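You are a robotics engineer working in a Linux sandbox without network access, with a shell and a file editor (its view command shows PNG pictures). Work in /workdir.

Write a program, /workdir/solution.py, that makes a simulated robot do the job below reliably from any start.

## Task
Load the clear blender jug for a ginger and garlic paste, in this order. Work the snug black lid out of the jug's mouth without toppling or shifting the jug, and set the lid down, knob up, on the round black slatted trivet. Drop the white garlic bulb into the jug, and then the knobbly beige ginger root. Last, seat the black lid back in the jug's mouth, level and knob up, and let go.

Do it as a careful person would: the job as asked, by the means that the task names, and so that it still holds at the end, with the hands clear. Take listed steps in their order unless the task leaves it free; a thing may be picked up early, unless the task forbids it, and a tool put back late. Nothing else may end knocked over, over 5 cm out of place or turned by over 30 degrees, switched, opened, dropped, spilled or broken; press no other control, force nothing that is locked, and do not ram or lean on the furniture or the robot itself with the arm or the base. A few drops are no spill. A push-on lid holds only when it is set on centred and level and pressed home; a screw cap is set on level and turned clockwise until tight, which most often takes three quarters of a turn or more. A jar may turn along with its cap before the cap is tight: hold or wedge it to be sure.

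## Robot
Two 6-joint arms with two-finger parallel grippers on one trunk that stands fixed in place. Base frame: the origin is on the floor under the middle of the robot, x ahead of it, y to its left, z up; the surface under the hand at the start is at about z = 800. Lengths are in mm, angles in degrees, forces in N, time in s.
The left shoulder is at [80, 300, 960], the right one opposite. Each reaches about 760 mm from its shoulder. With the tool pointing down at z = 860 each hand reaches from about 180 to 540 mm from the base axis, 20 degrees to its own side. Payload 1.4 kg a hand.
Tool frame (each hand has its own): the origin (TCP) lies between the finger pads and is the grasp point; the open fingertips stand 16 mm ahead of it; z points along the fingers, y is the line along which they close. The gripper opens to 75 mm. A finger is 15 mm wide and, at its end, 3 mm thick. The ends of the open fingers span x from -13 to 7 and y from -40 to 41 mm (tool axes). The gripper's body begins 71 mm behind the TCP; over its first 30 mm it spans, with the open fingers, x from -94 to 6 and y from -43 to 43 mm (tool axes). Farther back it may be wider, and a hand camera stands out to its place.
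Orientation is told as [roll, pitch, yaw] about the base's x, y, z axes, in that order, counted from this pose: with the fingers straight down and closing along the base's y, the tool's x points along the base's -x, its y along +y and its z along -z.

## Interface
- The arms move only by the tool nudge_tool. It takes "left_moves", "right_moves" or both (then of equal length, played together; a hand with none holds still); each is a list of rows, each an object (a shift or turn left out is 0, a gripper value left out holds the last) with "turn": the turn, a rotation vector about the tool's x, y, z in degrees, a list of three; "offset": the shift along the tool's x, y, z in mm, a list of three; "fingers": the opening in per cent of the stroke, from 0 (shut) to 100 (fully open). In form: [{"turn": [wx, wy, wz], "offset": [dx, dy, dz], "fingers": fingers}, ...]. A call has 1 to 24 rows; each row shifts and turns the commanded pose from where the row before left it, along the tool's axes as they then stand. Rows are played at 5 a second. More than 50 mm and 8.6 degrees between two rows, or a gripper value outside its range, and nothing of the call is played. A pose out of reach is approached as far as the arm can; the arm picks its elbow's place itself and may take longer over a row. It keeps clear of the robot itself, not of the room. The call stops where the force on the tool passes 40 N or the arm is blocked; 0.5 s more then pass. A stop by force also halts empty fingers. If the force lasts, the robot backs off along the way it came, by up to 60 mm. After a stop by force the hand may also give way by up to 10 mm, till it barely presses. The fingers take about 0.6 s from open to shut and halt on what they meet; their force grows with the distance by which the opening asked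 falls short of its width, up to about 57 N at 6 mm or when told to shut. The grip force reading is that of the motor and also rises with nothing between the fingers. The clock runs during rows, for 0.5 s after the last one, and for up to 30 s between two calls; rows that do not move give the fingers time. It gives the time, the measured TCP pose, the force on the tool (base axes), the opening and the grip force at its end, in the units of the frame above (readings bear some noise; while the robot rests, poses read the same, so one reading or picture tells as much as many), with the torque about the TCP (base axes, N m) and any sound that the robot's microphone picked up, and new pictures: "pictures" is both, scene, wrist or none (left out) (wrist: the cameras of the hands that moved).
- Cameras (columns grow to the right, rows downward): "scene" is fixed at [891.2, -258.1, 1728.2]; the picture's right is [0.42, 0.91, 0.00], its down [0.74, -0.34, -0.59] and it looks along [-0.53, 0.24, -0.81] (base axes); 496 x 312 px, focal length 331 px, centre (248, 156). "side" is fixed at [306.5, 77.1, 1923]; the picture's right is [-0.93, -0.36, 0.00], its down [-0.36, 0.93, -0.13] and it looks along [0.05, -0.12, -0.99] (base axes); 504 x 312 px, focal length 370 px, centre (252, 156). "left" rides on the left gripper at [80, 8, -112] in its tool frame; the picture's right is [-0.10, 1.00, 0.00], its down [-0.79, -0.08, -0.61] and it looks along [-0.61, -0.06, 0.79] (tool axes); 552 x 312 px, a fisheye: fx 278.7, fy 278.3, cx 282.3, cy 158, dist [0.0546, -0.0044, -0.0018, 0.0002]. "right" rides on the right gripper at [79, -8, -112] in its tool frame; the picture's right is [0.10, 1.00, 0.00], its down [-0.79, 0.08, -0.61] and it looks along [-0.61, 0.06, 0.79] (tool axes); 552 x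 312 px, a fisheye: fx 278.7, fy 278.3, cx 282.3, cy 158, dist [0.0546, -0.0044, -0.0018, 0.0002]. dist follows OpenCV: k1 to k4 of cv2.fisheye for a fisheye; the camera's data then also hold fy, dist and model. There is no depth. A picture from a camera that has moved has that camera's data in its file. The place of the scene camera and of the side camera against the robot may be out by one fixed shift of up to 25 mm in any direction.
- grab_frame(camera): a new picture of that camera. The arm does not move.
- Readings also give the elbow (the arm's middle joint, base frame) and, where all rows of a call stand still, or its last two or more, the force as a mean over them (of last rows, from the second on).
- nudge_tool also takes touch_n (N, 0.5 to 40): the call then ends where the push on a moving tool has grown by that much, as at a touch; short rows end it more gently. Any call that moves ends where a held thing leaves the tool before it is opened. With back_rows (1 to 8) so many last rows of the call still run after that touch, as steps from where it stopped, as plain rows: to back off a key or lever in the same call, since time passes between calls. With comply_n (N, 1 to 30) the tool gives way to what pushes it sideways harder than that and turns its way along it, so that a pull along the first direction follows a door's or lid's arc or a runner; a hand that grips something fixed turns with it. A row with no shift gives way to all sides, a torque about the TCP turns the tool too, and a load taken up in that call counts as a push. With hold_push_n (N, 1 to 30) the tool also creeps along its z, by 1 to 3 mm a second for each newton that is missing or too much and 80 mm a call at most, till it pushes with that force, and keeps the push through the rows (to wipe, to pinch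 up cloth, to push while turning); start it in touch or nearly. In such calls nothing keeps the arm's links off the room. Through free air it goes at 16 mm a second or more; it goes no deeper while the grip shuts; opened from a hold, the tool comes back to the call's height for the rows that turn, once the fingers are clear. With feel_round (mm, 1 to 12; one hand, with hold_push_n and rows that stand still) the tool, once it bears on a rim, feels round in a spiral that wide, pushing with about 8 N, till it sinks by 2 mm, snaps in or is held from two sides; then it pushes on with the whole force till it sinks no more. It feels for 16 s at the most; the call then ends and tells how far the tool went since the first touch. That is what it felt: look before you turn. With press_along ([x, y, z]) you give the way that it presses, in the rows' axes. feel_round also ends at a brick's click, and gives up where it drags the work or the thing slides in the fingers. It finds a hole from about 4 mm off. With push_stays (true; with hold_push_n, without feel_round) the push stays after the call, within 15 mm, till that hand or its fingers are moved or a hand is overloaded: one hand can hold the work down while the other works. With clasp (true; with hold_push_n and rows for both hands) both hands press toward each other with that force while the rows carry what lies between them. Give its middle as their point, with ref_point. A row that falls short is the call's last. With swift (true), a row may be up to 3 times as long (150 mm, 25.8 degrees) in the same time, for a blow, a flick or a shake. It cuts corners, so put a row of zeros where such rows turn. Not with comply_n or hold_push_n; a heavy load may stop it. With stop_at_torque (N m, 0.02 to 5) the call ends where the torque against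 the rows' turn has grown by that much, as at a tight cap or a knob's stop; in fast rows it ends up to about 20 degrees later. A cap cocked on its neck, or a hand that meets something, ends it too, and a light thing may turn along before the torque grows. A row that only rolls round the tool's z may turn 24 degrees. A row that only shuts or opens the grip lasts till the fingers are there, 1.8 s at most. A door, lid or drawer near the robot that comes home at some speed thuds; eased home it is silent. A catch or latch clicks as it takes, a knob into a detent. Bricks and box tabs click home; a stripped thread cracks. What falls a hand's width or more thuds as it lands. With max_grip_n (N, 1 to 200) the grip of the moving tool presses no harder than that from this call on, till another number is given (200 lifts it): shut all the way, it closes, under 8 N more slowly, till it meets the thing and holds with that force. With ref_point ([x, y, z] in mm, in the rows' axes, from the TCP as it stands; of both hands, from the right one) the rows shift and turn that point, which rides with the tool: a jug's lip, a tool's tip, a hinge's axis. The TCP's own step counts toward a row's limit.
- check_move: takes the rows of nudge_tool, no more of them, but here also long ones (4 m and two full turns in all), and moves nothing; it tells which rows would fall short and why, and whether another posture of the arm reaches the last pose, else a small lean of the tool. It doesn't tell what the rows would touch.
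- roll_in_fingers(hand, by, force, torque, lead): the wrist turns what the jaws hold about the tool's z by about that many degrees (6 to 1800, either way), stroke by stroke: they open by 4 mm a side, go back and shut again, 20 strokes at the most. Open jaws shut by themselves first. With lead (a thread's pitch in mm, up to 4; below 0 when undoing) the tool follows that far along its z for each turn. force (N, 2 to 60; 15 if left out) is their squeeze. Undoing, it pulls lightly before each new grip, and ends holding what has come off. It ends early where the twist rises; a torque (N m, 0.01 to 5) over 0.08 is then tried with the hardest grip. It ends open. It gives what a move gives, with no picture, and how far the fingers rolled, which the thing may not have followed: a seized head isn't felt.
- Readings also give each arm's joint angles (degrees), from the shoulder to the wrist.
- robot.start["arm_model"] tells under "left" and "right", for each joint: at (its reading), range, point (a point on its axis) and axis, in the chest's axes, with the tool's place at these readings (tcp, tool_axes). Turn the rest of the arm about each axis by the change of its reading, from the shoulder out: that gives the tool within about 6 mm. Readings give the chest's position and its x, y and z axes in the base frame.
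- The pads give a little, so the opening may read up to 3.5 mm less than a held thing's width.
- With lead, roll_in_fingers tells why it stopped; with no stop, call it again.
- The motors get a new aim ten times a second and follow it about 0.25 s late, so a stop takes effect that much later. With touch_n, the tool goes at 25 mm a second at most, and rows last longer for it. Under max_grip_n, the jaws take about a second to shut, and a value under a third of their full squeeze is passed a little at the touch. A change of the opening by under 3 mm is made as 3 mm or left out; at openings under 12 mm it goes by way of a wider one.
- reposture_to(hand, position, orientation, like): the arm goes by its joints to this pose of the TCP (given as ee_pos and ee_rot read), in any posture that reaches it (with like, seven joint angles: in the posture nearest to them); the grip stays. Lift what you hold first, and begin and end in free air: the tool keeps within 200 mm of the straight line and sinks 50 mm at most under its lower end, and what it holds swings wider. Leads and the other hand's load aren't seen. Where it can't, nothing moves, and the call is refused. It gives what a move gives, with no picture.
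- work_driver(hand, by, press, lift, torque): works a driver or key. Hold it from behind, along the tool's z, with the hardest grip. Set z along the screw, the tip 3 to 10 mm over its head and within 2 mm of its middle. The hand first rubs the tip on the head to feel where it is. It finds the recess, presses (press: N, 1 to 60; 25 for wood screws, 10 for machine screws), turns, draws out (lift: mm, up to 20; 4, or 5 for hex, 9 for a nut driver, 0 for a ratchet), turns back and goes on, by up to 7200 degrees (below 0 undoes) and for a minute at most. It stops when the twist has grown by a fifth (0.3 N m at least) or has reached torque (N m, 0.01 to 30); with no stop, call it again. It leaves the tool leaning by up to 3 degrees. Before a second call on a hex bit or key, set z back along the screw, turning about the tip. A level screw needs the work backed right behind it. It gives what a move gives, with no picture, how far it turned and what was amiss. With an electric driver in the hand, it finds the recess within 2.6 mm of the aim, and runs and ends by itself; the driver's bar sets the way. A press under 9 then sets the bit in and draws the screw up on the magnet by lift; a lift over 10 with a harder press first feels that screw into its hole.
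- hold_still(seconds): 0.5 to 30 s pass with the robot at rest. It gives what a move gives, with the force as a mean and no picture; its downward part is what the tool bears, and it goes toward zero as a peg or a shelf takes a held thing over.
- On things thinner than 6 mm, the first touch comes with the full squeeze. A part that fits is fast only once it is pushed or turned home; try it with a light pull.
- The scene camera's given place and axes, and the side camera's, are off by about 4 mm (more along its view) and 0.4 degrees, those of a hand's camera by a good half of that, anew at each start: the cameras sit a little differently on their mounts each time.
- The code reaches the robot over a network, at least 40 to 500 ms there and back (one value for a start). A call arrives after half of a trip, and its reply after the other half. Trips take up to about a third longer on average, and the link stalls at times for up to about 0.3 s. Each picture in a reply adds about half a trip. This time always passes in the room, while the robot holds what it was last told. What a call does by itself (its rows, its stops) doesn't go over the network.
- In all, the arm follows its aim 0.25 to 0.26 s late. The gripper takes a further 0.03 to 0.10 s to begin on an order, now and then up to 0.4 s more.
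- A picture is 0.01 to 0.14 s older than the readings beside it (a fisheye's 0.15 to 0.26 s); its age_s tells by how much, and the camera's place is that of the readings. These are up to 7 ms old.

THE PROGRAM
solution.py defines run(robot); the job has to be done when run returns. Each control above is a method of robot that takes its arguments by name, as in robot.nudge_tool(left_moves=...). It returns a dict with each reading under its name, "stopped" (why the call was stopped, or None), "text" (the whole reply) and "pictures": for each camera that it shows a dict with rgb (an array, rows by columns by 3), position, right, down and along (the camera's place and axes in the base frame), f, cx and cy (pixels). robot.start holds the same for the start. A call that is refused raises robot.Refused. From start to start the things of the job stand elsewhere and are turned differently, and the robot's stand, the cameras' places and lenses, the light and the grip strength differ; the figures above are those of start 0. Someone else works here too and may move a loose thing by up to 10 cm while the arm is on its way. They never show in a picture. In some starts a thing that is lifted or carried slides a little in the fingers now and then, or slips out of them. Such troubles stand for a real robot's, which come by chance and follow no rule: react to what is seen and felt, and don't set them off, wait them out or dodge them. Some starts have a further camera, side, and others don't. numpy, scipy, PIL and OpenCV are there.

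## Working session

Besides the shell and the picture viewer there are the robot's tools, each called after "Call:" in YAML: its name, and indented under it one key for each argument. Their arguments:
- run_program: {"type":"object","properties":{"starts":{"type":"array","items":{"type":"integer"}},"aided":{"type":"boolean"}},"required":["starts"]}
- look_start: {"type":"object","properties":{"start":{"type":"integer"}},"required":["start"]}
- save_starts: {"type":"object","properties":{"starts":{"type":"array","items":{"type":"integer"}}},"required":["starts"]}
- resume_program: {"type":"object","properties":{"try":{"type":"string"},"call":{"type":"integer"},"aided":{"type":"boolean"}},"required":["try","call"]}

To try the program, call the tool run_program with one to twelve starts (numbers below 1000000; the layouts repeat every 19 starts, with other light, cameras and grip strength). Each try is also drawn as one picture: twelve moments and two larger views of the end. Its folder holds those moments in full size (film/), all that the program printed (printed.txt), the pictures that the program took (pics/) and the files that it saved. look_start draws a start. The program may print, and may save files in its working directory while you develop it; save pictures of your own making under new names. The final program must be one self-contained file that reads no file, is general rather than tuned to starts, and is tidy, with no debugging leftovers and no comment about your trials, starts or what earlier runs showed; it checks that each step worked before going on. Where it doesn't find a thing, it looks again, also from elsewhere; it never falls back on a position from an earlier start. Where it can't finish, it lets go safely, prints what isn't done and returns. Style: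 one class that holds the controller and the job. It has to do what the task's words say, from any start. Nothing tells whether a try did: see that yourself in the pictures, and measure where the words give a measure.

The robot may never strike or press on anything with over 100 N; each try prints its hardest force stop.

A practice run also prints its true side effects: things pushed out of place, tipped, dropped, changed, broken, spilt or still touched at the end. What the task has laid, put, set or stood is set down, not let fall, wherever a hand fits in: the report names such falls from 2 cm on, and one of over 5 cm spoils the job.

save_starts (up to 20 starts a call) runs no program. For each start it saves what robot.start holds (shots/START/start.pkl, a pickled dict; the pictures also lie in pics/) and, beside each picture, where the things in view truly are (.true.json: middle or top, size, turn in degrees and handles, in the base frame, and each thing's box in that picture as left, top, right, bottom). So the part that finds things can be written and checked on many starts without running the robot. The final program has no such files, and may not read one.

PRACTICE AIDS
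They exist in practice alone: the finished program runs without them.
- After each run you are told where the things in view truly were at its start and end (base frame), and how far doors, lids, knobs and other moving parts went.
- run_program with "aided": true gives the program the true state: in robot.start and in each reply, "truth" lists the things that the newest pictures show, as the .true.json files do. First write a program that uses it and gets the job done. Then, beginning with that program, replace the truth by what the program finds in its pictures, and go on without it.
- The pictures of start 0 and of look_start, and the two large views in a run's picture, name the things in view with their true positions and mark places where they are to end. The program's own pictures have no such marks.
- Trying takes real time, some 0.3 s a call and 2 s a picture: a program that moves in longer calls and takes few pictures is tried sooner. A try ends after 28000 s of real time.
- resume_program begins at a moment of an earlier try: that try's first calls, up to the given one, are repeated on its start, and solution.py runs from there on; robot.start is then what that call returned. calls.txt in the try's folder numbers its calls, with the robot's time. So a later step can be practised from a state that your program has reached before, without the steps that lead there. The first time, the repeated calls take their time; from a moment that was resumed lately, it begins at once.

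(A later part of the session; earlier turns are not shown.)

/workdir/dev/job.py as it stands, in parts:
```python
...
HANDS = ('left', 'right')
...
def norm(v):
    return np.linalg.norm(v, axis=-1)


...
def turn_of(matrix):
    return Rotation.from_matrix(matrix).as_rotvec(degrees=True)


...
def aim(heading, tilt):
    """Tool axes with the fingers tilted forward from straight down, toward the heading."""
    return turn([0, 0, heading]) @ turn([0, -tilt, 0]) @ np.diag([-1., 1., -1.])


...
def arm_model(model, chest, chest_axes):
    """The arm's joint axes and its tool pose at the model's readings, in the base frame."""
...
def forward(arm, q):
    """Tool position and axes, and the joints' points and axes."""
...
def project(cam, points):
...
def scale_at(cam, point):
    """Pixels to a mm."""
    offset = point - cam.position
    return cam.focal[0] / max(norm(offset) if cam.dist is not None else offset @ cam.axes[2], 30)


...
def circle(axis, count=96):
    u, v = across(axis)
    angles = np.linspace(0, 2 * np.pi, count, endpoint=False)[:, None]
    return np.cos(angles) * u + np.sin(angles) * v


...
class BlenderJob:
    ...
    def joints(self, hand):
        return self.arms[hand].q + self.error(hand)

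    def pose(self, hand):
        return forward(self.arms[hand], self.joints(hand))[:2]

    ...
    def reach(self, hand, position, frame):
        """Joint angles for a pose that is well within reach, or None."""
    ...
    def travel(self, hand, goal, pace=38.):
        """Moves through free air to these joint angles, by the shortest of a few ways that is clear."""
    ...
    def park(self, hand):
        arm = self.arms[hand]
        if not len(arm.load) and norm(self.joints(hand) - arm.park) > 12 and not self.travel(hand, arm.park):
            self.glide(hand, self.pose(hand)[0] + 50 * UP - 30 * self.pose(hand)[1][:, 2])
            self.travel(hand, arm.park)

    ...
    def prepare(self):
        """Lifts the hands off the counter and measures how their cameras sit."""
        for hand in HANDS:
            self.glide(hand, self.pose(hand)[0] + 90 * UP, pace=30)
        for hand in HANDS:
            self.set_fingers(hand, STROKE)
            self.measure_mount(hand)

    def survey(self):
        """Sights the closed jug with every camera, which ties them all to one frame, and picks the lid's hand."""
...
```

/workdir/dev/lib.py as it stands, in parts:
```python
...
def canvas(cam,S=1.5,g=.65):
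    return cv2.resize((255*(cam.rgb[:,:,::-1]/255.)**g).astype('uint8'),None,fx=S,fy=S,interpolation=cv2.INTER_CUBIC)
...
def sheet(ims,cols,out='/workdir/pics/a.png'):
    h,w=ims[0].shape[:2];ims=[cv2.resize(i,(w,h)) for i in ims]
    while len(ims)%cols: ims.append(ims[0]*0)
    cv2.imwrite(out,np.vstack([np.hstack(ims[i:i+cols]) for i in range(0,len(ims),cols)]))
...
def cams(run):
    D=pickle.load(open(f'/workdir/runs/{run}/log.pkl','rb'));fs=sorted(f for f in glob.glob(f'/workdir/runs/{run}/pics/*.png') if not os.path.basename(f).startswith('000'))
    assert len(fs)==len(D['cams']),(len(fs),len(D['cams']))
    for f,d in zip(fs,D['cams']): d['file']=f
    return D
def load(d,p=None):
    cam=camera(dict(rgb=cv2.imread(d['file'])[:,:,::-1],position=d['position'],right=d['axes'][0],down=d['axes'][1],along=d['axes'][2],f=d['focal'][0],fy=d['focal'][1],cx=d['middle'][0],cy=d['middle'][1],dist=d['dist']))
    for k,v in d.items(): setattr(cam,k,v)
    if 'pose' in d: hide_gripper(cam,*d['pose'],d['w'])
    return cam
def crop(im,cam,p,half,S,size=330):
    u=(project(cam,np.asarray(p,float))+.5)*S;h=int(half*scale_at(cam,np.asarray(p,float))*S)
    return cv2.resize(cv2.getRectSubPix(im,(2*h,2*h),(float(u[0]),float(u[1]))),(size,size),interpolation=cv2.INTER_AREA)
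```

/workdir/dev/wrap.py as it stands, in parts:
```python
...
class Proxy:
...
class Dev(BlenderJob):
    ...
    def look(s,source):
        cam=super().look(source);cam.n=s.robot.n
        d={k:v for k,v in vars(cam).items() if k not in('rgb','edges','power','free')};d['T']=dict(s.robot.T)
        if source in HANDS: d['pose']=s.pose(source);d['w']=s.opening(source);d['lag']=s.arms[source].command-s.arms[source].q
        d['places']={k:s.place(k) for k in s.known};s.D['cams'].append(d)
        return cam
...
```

View /workdir/runs/014_start17/film.png

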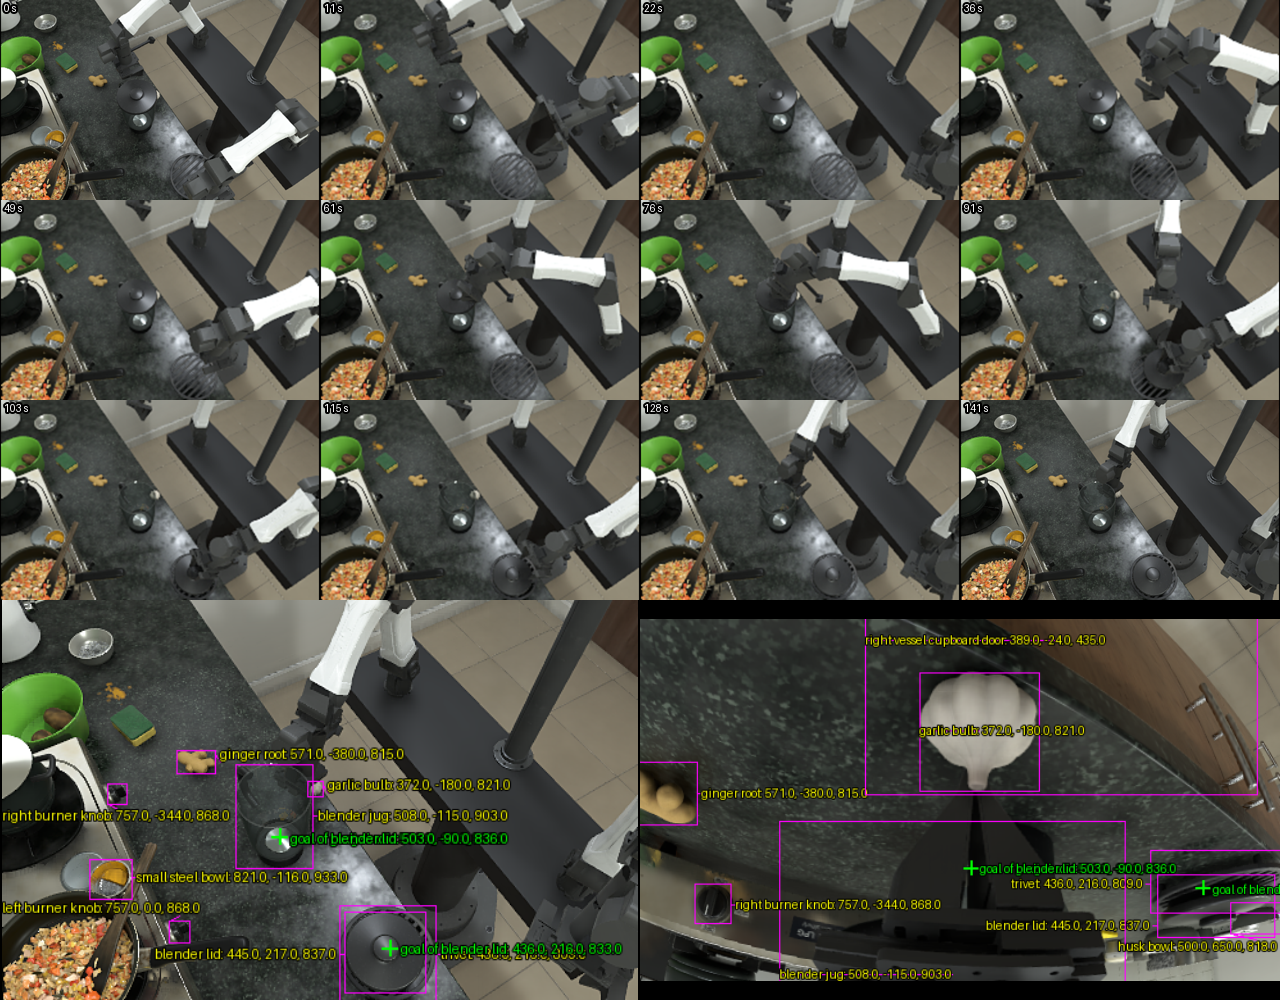

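```bash
cd /workdir; grep -E "jug:" runs/013_start17/log.txt | sed 's/^\(.\{30\}\).*jug:/\1 /' | head -20; cat > solution.py <<'E'
import sys
sys.path.insert(0,'/workdir/dev')
from wrap import *
def run(robot):
    P=Proxy(robot);J=Dev(P);J.prepare()
    for h in HANDS: J.park(h)
    J.posts=lambda hand,ignore:np.array([(3000,0,10,900.)])
    out=[]
    for pr,fr in (([400,-120,1080],aim(0,30)),([400,-120,1080],aim(60,30)),([400,-120,1080],aim(0,70))):
        q=J.reach('right',np.array(pr,float),fr)
        if q is None: print('no');continue
        J.travel('right',q)
        p,R=J.pose('right');c=p-90*R[:,2]
        for hd,el,d in ((-70,10,380),(-60,20,380),(-50,20,380)):
            frame=aim(hd,66-el);eye=c-d*aim(hd,90-el)[:,2];q=J.reach('left',eye-frame@[80,0,-112],frame)
            if q is not None: break
        J.travel('left',q);cam=J.look('left');out.append((J.pose('right'),J.joints('right')))
        J.look('scene');J.look('side')
    J.D['out']=out;J.D['model']=robot.start['arm_model'];pickle.dump(J.D,open('log.pkl','wb'))
E
```

```text
 34  55.0 lid_tilt ['left'] -> [ 501.7  -90.4 1005.5]/0
 48  73.5   held [18.3 -1.5 27 [ 501.7  -90.4 1005.5]/0
 50  78.0 take_lid ['left'] -> [ 501.7  -90.4 1005.5]/0
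 53  85.2 carry_lid ['left'] - [ 501.7  -90.4 1005.5]/0
 60  99.5   held [18.7  0.2 22 [ 501.7  -90.4 1005.5]/0
 65 107.3   held [18.8  0.3 21 [ 501.7  -90.4 1005.5]/0
 65 107.3   push 1.5 height 2. [ 501.7  -90.4 1005.5]/0
 68 112.2 lower_lid ['left', ' [ 501.7  -90.4 1005.5]/0
 70 114.5 lid_lies_on ['left', [ 501.7  -90.4 1005.5]/0
 70 114.5 move_lid ['trivet']  [ 501.7  -90.4 1005.5]/0
153 266.6 lid_tilt ['left'] -> [ 503.7  -89.4 1005.5]/0
163 281.9   held [18.3  0.5 22 [ 503.7  -89.4 1005.5]/0
165 286.5 take_lid ['left'] -> [ 503.7  -89.4 1005.5]/0
168 294.1 carry_lid ['left'] - [ 503.7  -89.4 1005.5]/0
171 296.9   held [19.2 -1.  26 [ 503.7  -89.4 1005.5]/0
178 307.3   held [18.3 -1.  26 [ 503.7  -89.4 1005.5]/0
178 307.3   push 1.5 height 0. [ 503.7  -89.4 1005.5]/0
180 309.6   held [18.1 -1.1 27 [ 503.7  -89.4 1005.5]/0
180 309.6   push 5.0 height -3 [ 503.7  -89.4 1005.5]/0
183 314.4 lower_lid ['left', ' [ 503.7  -89.4 1005.5]/0
```

Call:
run_program:
  starts: [16]
  aided: true

```text
start 16: the program ran to its end; ended at 44 s after 27 calls; force stops 0; side effects: none; picture: runs/015_start16/film.png
truly, at the start (base frame, mm): blender lid middle [630.0, 50.0, 1012.0], turned -90.0 degrees; trivet middle [539.0, 282.0, 809.0], turned -108.0 degrees; garlic bulb middle [433.0, -234.0, 821.0], turned 99.0 degrees; blender jug middle [630.0, 25.0, 903.0], turned -90.0 degrees; ginger root middle [529.0, -234.0, 815.0], turned 168.0 degrees; sponge middle [710.0, -450.0, 816.0]; right burner knob middle [807.0, -244.0, 868.0], turned to 0.0 degrees (shut 0.0, open 180.0)
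truly, at the end (base frame, mm): blender lid middle [630.0, 50.0, 1012.0], turned -90.0 degrees; trivet middle [539.0, 282.0, 809.0], turned -108.0 degrees; garlic bulb middle [433.0, -234.0, 821.0], turned 99.0 degrees; blender jug middle [630.0, 25.0, 903.0], turned -90.0 degrees; ginger root middle [529.0, -234.0, 815.0], turned 168.0 degrees
truly, parts that move: right burner knob turns from 0 (shut) to 180 (open) degrees: 0 at the start, 0 to 0 on the way, 0 at the end
```

```bash
cd /workdir/dev; cat > hb.py <<'E'
from lib import *
D=cams('015_start16');C=[d for d in D['cams'] if d['n']>11][-9:];ims=[]
for k,((p,R),q) in enumerate(D['out']):
    for d in C[3*k:3*k+3]:
        if d['source']=='scene': continue
        cam=load(d);S=3 if d['source']=='left' else 5;im=canvas(cam,S,.6)
        for b in HAND_BALLS:
            c=p+R@b[:3];u=(project(cam,c)+.5)*S;cv2.circle(im,(int(u[0]),int(u[1])),int(b[3]*scale_at(cam,c)*S),(0,255,0),1)
        ims.append(crop(im,cam,p-110*R[:,2],170,S,450))
sheet([ims[i] for i in (0,2,4,1,3,5)],3)
E
python hb.py
```

```text
(no output)
```

View /workdir/pics/a.png

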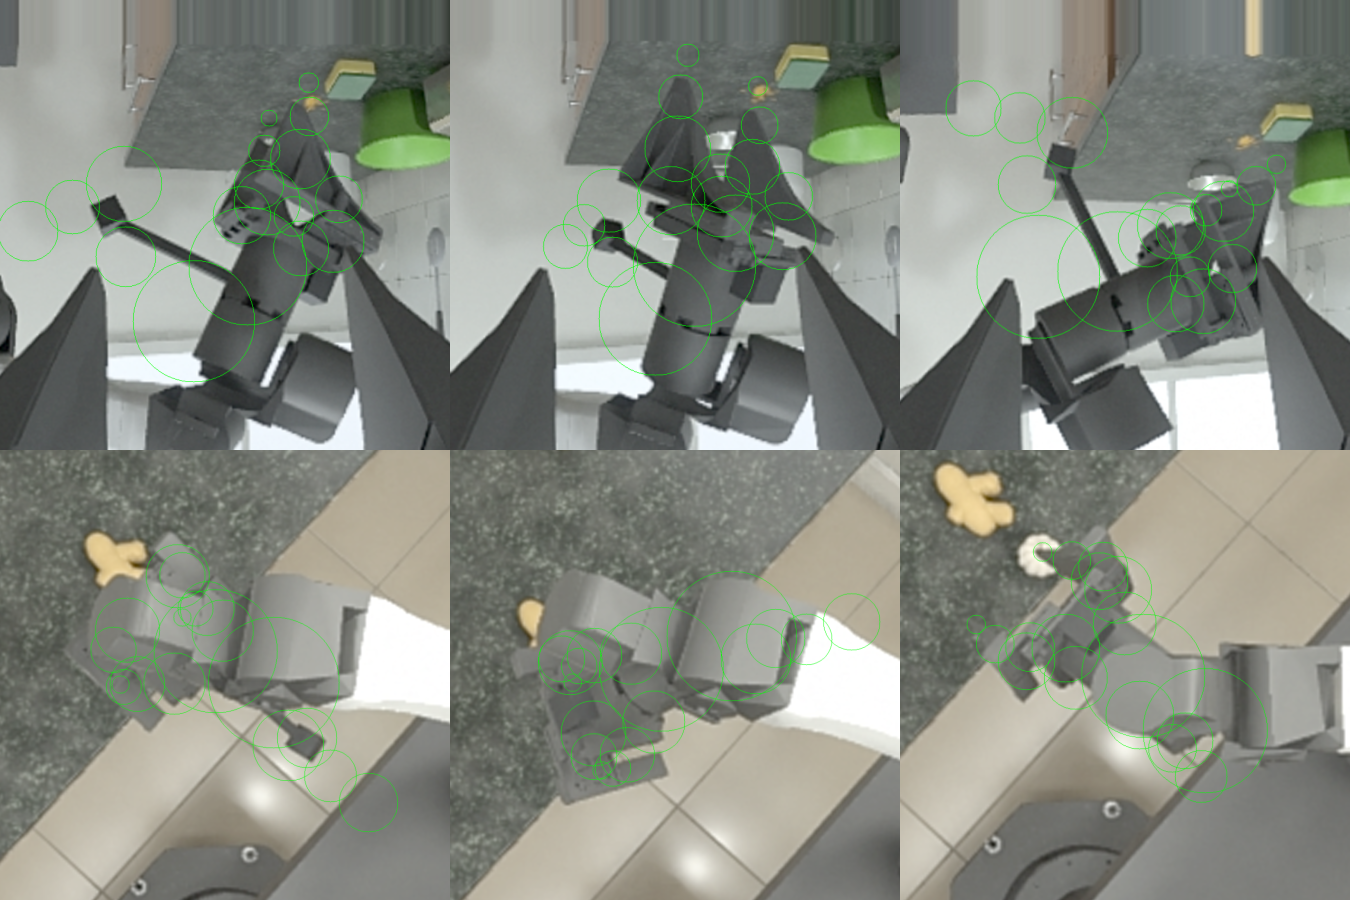

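```bash
cd /workdir/dev; python - <<'E'
from lib import *
D=pickle.load(open('/workdir/runs/015_start16/log.pkl','rb'))
arm=arm_model(D['model']['right'],np.array([0,0,960.]),np.eye(3))
for (p,R),q in D['out'][:1]:
    p,R,piv,ax=forward(arm,q);print(q);print((piv-p)@R);print(ax@R)
E
cd /workdir; python - <<'E'
s=open('solution.py').read()
s=s.replace("J.prepare()","J.prepare();J.survey()").replace("(([400,-120,1080],aim(0,30)),([400,-120,1080],aim(60,30)),([400,-120,1080],aim(0,70)))","(([420,-130,1060],aim(27,10)),([420,-130,1060],aim(27,40)),([400,-130,1060],aim(-50,0)))")
s=s.replace("c=p-90*R[:,2]","c=p-150*R[:,2]").replace("((-70,10,380),(-60,20,380),(-50,20,380))","((-63,0,380),(-63,10,380),(-55,0,380),(-55,10,380),(-50,20,380))").replace("out=[]","out=[];n0=P.n;J.D['n0']=n0")
s=s.replace("frame=aim(hd,66-el)","frame=aim(hd,56-el)")
open('solution.py','w').write(s)
E
```

```text
[ 31.4  13.4  67.8  72.2 104.9  27.9]
[[ 377.  -182.4  -32.7]
 [ 341.7 -171.8  -59.4]
 [ 167.5 -138.4 -254.9]
 [ -52.9  -16.8 -237.8]
 [ -78.9   18.4 -166.3]
 [ -44.    -0.1 -131. ]]
[[-0.5  0.  -0.9]
 [ 0.5  0.9 -0.3]
 [ 0.5  0.9 -0.3]
 [ 0.5  0.9 -0.3]
 [ 0.9 -0.5  0. ]
 [-0.  -0.   1. ]]
```

Call:
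run_program:
  starts: [16]
  aided: true

```text
start 16: the program ran to its end; ended at 61 s after 36 calls; force stops 0; side effects: none; picture: runs/016_start16/film.png
truly, at the start (base frame, mm): blender lid middle [630.0, 50.0, 1012.0], turned -90.0 degrees; trivet middle [539.0, 282.0, 809.0], turned -108.0 degrees; garlic bulb middle [433.0, -234.0, 821.0], turned 99.0 degrees; blender jug middle [630.0, 25.0, 903.0], turned -90.0 degrees; ginger root middle [529.0, -234.0, 815.0], turned 168.0 degrees; sponge middle [710.0, -450.0, 816.0]; right burner knob middle [807.0, -244.0, 868.0], turned to 0.0 degrees (shut 0.0, open 180.0)
truly, at the end (base frame, mm): blender lid middle [630.0, 50.0, 1012.0], turned -90.0 degrees; trivet middle [539.0, 282.0, 809.0], turned -108.0 degrees; garlic bulb middle [433.0, -234.0, 821.0], turned 99.0 degrees; blender jug middle [630.0, 25.0, 903.0], turned -90.0 degrees; ginger root middle [529.0, -234.0, 815.0], turned 168.0 degrees; right burner knob middle [807.0, -244.0, 868.0], turned to 0.0 degrees (shut 0.0, open 180.0)
truly, parts that move: right burner knob turns from 0 (shut) to 180 (open) degrees: 0 at the start, 0 to 0 on the way, 0 at the end; left burner knob turns from 0 (shut) to 180 (open) degrees: 0 at the start, 0 to 0 on the way, 0 at the end
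no
no
```

```bash
cd /workdir/dev; cat > hb.py <<'E'
from lib import *
ims=[]
for run in ('016_start16',):
  D=cams(run);C=D['cams'][-3*len(D['out']):]
  arm=arm_model(D['model']['right'],np.array([0,0,960.]),np.eye(3))
  for k,((p,R),q) in enumerate(D['out']):
    print(q);piv=forward(arm,q)[2]
    for d in C[3*k:3*k+3]:
        cam=load(d);S=3 if d['source']=='left' else 5;im=canvas(cam,S,.6)
        fore=np.c_[np.vstack([np.linspace(piv[2], piv[3], 5)[2:], piv[4]]), [42] * 4]
        for b in np.vstack([np.c_[p+HAND_BALLS[:,:3]@R.T,HAND_BALLS[:,3]],fore]):
            c=b[:3];u=(project(cam,c)+.5)*S;cv2.circle(im,(int(u[0]),int(u[1])),int(b[3]*scale_at(cam,c)*S),(0,255,0) if b[3]!=42 else (0,0,255),1)
        ims.append(crop(im,cam,p-130*R[:,2]-30*R[:,0],190,S,500))
sheet(ims,3)
E
python hb.py
```

```text
[24.8  2.8 90.2 48.7 88.6 -1.6]
```

View /workdir/pics/a.png

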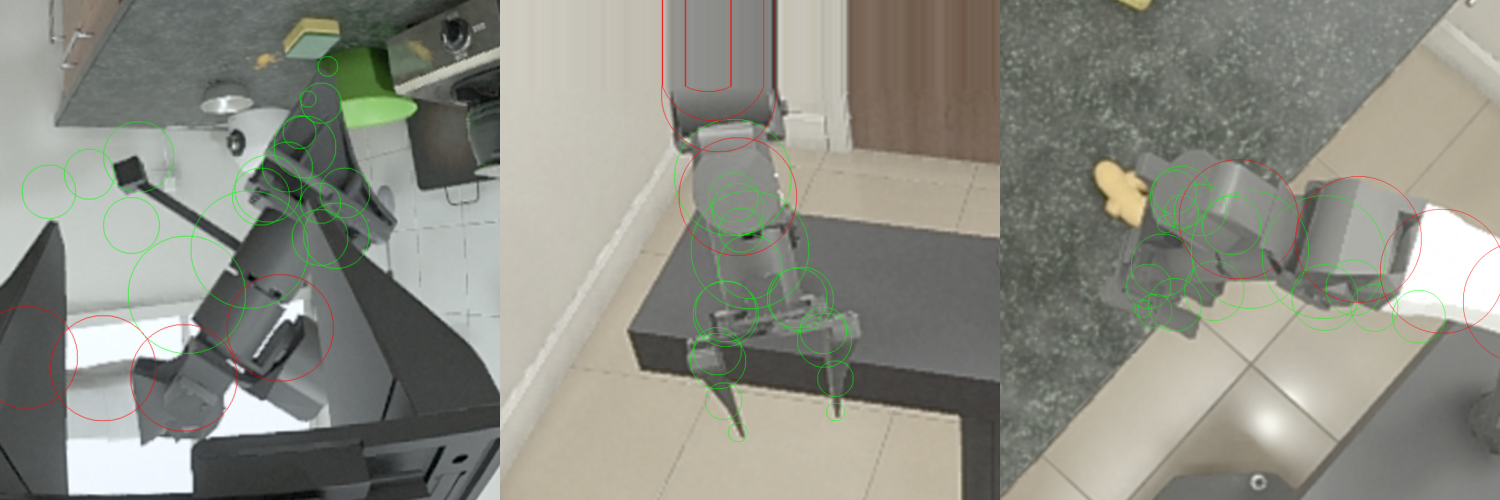

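```bash
cd /workdir/dev; cat > m3.py <<'E'
from lib import *
X=[]
for f in sorted(glob.glob('/workdir/runs/01[0-3]*/log.pkl')):
  D=pickle.load(open(f,'rb'))
  for m in D['moves']:
    arm=arm_model(D['model'][m['hand']],np.array([0,0,960.]),np.eye(3))
    p,R,piv,h=forward(arm,m['q']);sag=SOFTNESS*m['weight']*np.cross(h,p-piv)[:,2]/1000
    pc,Rc=forward(arm,m['cmd']-sag)[:2]
    x=(norm(p-pc),norm(turn_of(R.T@Rc)))
    if '013_start17' in f and m['n']>79 and m['hand']=='right':
        if m['n']<100: print('   17:',m['n'],np.array(x),end='')
        continue
    if m['weight']<0 or not m['synced']: continue
    X.append(x)
    if x[0]>13 or x[1]>3.4: print('\n',f.split('/')[-2],m['n'],m['hand'],np.array(x),p,m['pace'],m['F'],end='')
print();print(len(X),np.percentile(X,[50,90,99,99.8],axis=0))
for h in HANDS:
    arm=arm_model(D['model'][h],np.array([0,0,960.]),np.eye(3));p,R,piv,ax=forward(arm,arm.zero);print((piv[4]-p)@R,ax[4]@R)
E
python m3.py
```

```text
 010_start2 100 right [13.   2.4] [ 513.   -33.7 1033.6] 15 [2.3, 1.8, -1.3]
 010_start2 101 right [15.9  2.6] [ 513.3  -32.1 1037.9] 15 [-5.2, -3.0, -5.5]
 011_start0 96 right [13.4  0.9] [ 540.1 -237.2  829.6] 10 [3.1, -2.1, 6.3]
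 011_start0 97 right [17.9  1.5] [ 540.  -237.3  829.5] 10 [2.4, -2.4, 5.3]
 011_start0 98 right [14.3  0.8] [ 540.7 -237.2  829.9] 10 [0.8, -2.1, 4.3]
 011_start0 99 right [18.8  1.2] [ 540.2 -237.2  829.6] 10 [-4.4, -2.4, 4.9]
 011_start14 102 right [13.2  1.8] [ 644.3    6.5 1025.2] 10 [7.6, 4.6, 1.0]
 011_start14 143 left [13.2  1.9] [ 621.7   10.2 1037.3] 5 [4.6, -1.7, 0.0]
 011_start14 144 left [15.4  2.1] [ 620.7    9.5 1041.8] 5 [-1.2, 1.3, -3.5]
 011_start18 155 left [13.3  1.3] [635.8 340.  915.1] 8 [7.7, 0.5, -3.0]
 011_start5 96 right [13.7  1.6] [ 575.5 -315.7  825.4] 10 [-0.2, 0.4, 3.0]
 011_start5 115 right [13.3  2. ] [ 553.2  -47.3 1053.2] 15 [3.0, 1.9, -0.9]
 011_start5 116 right [15.8  2.4] [ 553.   -45.8 1060.7] 15 [0.5, 1.0, -2.0]
 011_start5 135 left [14.4  2.1] [625.1 294.9 850. ] 4 [-3.6, 0.4, 1.4]
 011_start5 138 left [14.   1.4] [622.9 295.3 864.9] 3 [0.9, 0.6, -3.8]
 011_start5 149 left [14.9  1.6] [ 565.7  -23.2 1038.9] 5 [-0.8, -0.2, -3.2]
 011_start5 150 left [15.5  1.6] [ 564.5  -23.8 1040.8] 5 [0.2, -0.3, -3.3]
 011_start9 93 right [13.   1.5] [ 626.5 -214.5  856.3] 15 [5.5, 1.1, -1.0]
 011_start9 114 right [17.   2.5] [ 509.3   44.2 1069.8] 15 [0.6, 0.3, -2.5]
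 011_start9 138 left [13.2  1.1] [505.5 342.1 880.9] 3 [-1.6, 0.5, -3.4]
 012_start0 97 right [14.3  0.9] [ 537.1 -236.3  829.8] 10 [-1.9, -1.3, 3.9]
 012_start0 98 right [18.9  1.1] [ 537.3 -236.2  829.6] 10 [-0.3, -1.3, 5.9]
 012_start0 99 right [20.6  1.4] [ 537.4 -236.2  829.5] 10 [-4.7, -2.1, 5.7]
 012_start0 100 right [22.2  1.7] [ 537.  -236.1  829.5] 10 [3.3, -2.6, 6.9]
 012_start5 154 left [13.9  1.4] [622.5 300.5 865. ] 3 [-0.1, -0.1, -3.3]
 012_start5 155 left [14.3  1.3] [623.4 300.3 894.9] 8 [0.2, -0.2, -2.8]
 012_start9 163 right [13.6  1.9] [ 519.2   45.4 1066.7] 15 [0.3, -0.6, -2.4]
 013_start12 104 right [13.1  1.9] [ 514.5   12.2 1079. ] 15 [7.7, 4.6, 2.7]
 013_start13 99 right [15.9  2.2] [ 567.7  -13.5 1058.8] 15 [-1.9, -0.5, -3.4]
 013_start16 79 right [14.2  1.3] [ 627.5   53.3 1081.1] 15 [2.5, 1.1, -0.6]
 013_start16 80 right [13.3  1. ] [ 628.1   53.9 1035.8] 10 [1.2, 1.0, 2.0]
 013_start16 178 left [14.1  1.7] [ 617.5   43.7 1072.3] 5 [-0.3, 0.5, -2.5]   17: 80 [21.4  3.8]   17: 81 [28.1  5.6]   17: 82 [23.7  5. ]   17: 83 [27.7  5.6]   17: 86 [12.1  4.7]   17: 87 [18.3  5.4]   17: 89 [10.9  5.1]   17: 92 [6.9 5.4]   17: 93 [5.4 5.6]   17: 94 [5.7 5.7]   17: 95 [6.7 5.5]   17: 96 [5.  5.5]   17: 97 [5.8 6.5]   17: 98 [5.6 6.3]   17: 99 [5.6 6.2]
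1685 [[ 4.7  0.6]
 [ 9.2  1.2]
 [14.2  1.9]
 [18.5  2.3]]
[ -83.5    0.2 -166.3] [-1.  0.  0.]
[ -83.6   -0.2 -166.3] [ 1.  0. -0.]
```

```bash
cd /workdir/dev; awk '$1>=88 && $1<=104' ../runs/012_start0/log.txt | cut -c1-150; grep -h -B3 "fingers 0 ->" ../runs/013_*/log.txt | grep -E "glide r|fingers 0 -> [1-4]" | cut -c1-110 | awk '/fingers/{print prev; print} {prev=$0}' | head -50
```

```text
 88 137.1   travel l [ 299.6  399.3 1087.5] tilt 25 
 91 140.1   travel r [ 473.4 -271.7  940.3] tilt 26 
 92 140.9   see ginger right sc 0.94 d 301 raw-true [13.5  1.2  0. ] lean 0.0 est-true [13.5  1.2  0. ] NEW 
 92 140.9   plan [ 553.7 -230.5  829.9] z [ 10.1  25.  -50.6] closing 90 open 75
 93 144.3   travel r [ 550.3 -247.8  908.1] tilt 28 
 94 145.2   see ginger right sc 0.93 d 226 raw-true [12.7  1.9  0. ] lean 0.0 est-true [13.   1.6  0. ] 
 94 145.2   plan [ 552.9 -231.9  830. ] z [ 10.1  25.  -50.6] closing 90 open 75
 95 146.2   fingers 75 -> 75.1 0.0
 96 147.8   glide r [ 549.5 -240.4  866.4] miss [-0.9  0.3  1.7] F [-6.4, 0.1, 0.8] 
 97 149.6   glide r [ 552.9 -231.9  830. ] miss [-2.1 -0.9  5.7] F [-1.9, -1.3, 3.9] 
 98 150.8   glide r [ 552.9 -231.9  830. ] miss [-1.9 -0.8  5.5] F [-0.3, -1.3, 5.9] 
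 99 152.1   glide r [ 552.9 -231.9  830. ] miss [-1.8 -0.8  5.4] F [-4.7, -2.1, 5.7] 
100 153.3   glide r [ 552.9 -231.9  830. ] miss [-2.2 -0.7  5.4] F [3.3, -2.6, 6.9] 
103 158.0   fingers 0 -> 21.1 26.0
104 160.3   glide r [ 546.1 -248.8  902.8] miss [-1.1  1.5 -4.4] F [-7.2, 2.0, -3.4] 
 72 125.2   glide r [ 456.6 -207.   820.7] miss [-2.1  0.   0.5] F [-0.4, -0.4, 3.1] 
 73 127.3   fingers 0 -> 45.4 28.2
 93 165.5   glide r [ 578.7 -186.7  821.4] miss [-3.2 -0.9 -1. ] F [-4.1, -1.7, 1.1] 
 94 168.2   fingers 0 -> 28.6 26.4
 74 120.6   glide r [ 449.7 -185.6  820.7] miss [-2.  -0.4 -0.6] F [0.0, 0.7, 2.2] 
 75 122.8   fingers 0 -> 43.1 27.4
 94 157.7   glide r [ 556.2 -247.2  821.4] miss [-1.8 -0.7 -0.7] F [0.7, -0.2, 0.9] 
 95 160.0   fingers 0 -> 41.2 26.5
 78 124.5   glide r [ 380.1 -131.1  820.8] miss [-0.8 -0.1 -1.3] F [0.0, -0.2, 2.8] 
 79 126.7   fingers 0 -> 44.5 28.7
 98 158.6   glide r [ 505.5 -321.8  820. ] miss [-1.1  0.1 -0.6] F [0.7, 0.4, 1.8] 
 99 161.0   fingers 0 -> 28.6 27.8
 73 137.0   glide r [ 393.2 -277.2  820.8] miss [-1.9  0.1 -0.5] F [0.4, 0.4, 1.7] 
 74 139.1   fingers 0 -> 43.9 28.9
 93 180.4   glide r [ 560.7 -214.   820.8] miss [-1.2 -0.5 -0.3] F [2.4, 0.2, 2.7] 
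 94 183.3   fingers 0 -> 28.9 29.9
 76 113.6   glide r [ 453.  -297.   820.7] miss [-1.8  0.  -0.5] F [-0.9, 0.8, 0.7] 
 77 115.6   fingers 0 -> 42.4 26.1
 96 150.3   glide r [ 571.2 -318.2  821.9] miss [-0.4  0.1  0. ] F [-1.1, -0.4, 1.3] 
 97 153.2   fingers 0 -> 28.4 27.6
 73 116.3   glide r [ 422.4 -238.9  820.8] miss [-1.  -0.6 -0.3] F [-0.6, -0.3, 1.5] 
 74 118.5   fingers 0 -> 42.8 26.9
 94 154.1   glide r [ 540.8 -237.1  821.2] miss [-1.4 -0.7  0.4] F [1.1, 0.7, 1.5] 
 95 156.8   fingers 0 -> 29.2 27.8
 99 164.6   glide r [ 368.8 -176.4  823.2] miss [2.4 0.7 3.1] F [-2.8, -1.8, 2.1] 
100 166.7   fingers 0 -> 43.5 28.7
134 229.0   glide r [ 551.3 -364.8  822.5] miss [-0.7  1.9 10.1] F [-9.6, 0.8, 0.7] 
135 231.3   fingers 0 -> 37.6 27.2
```

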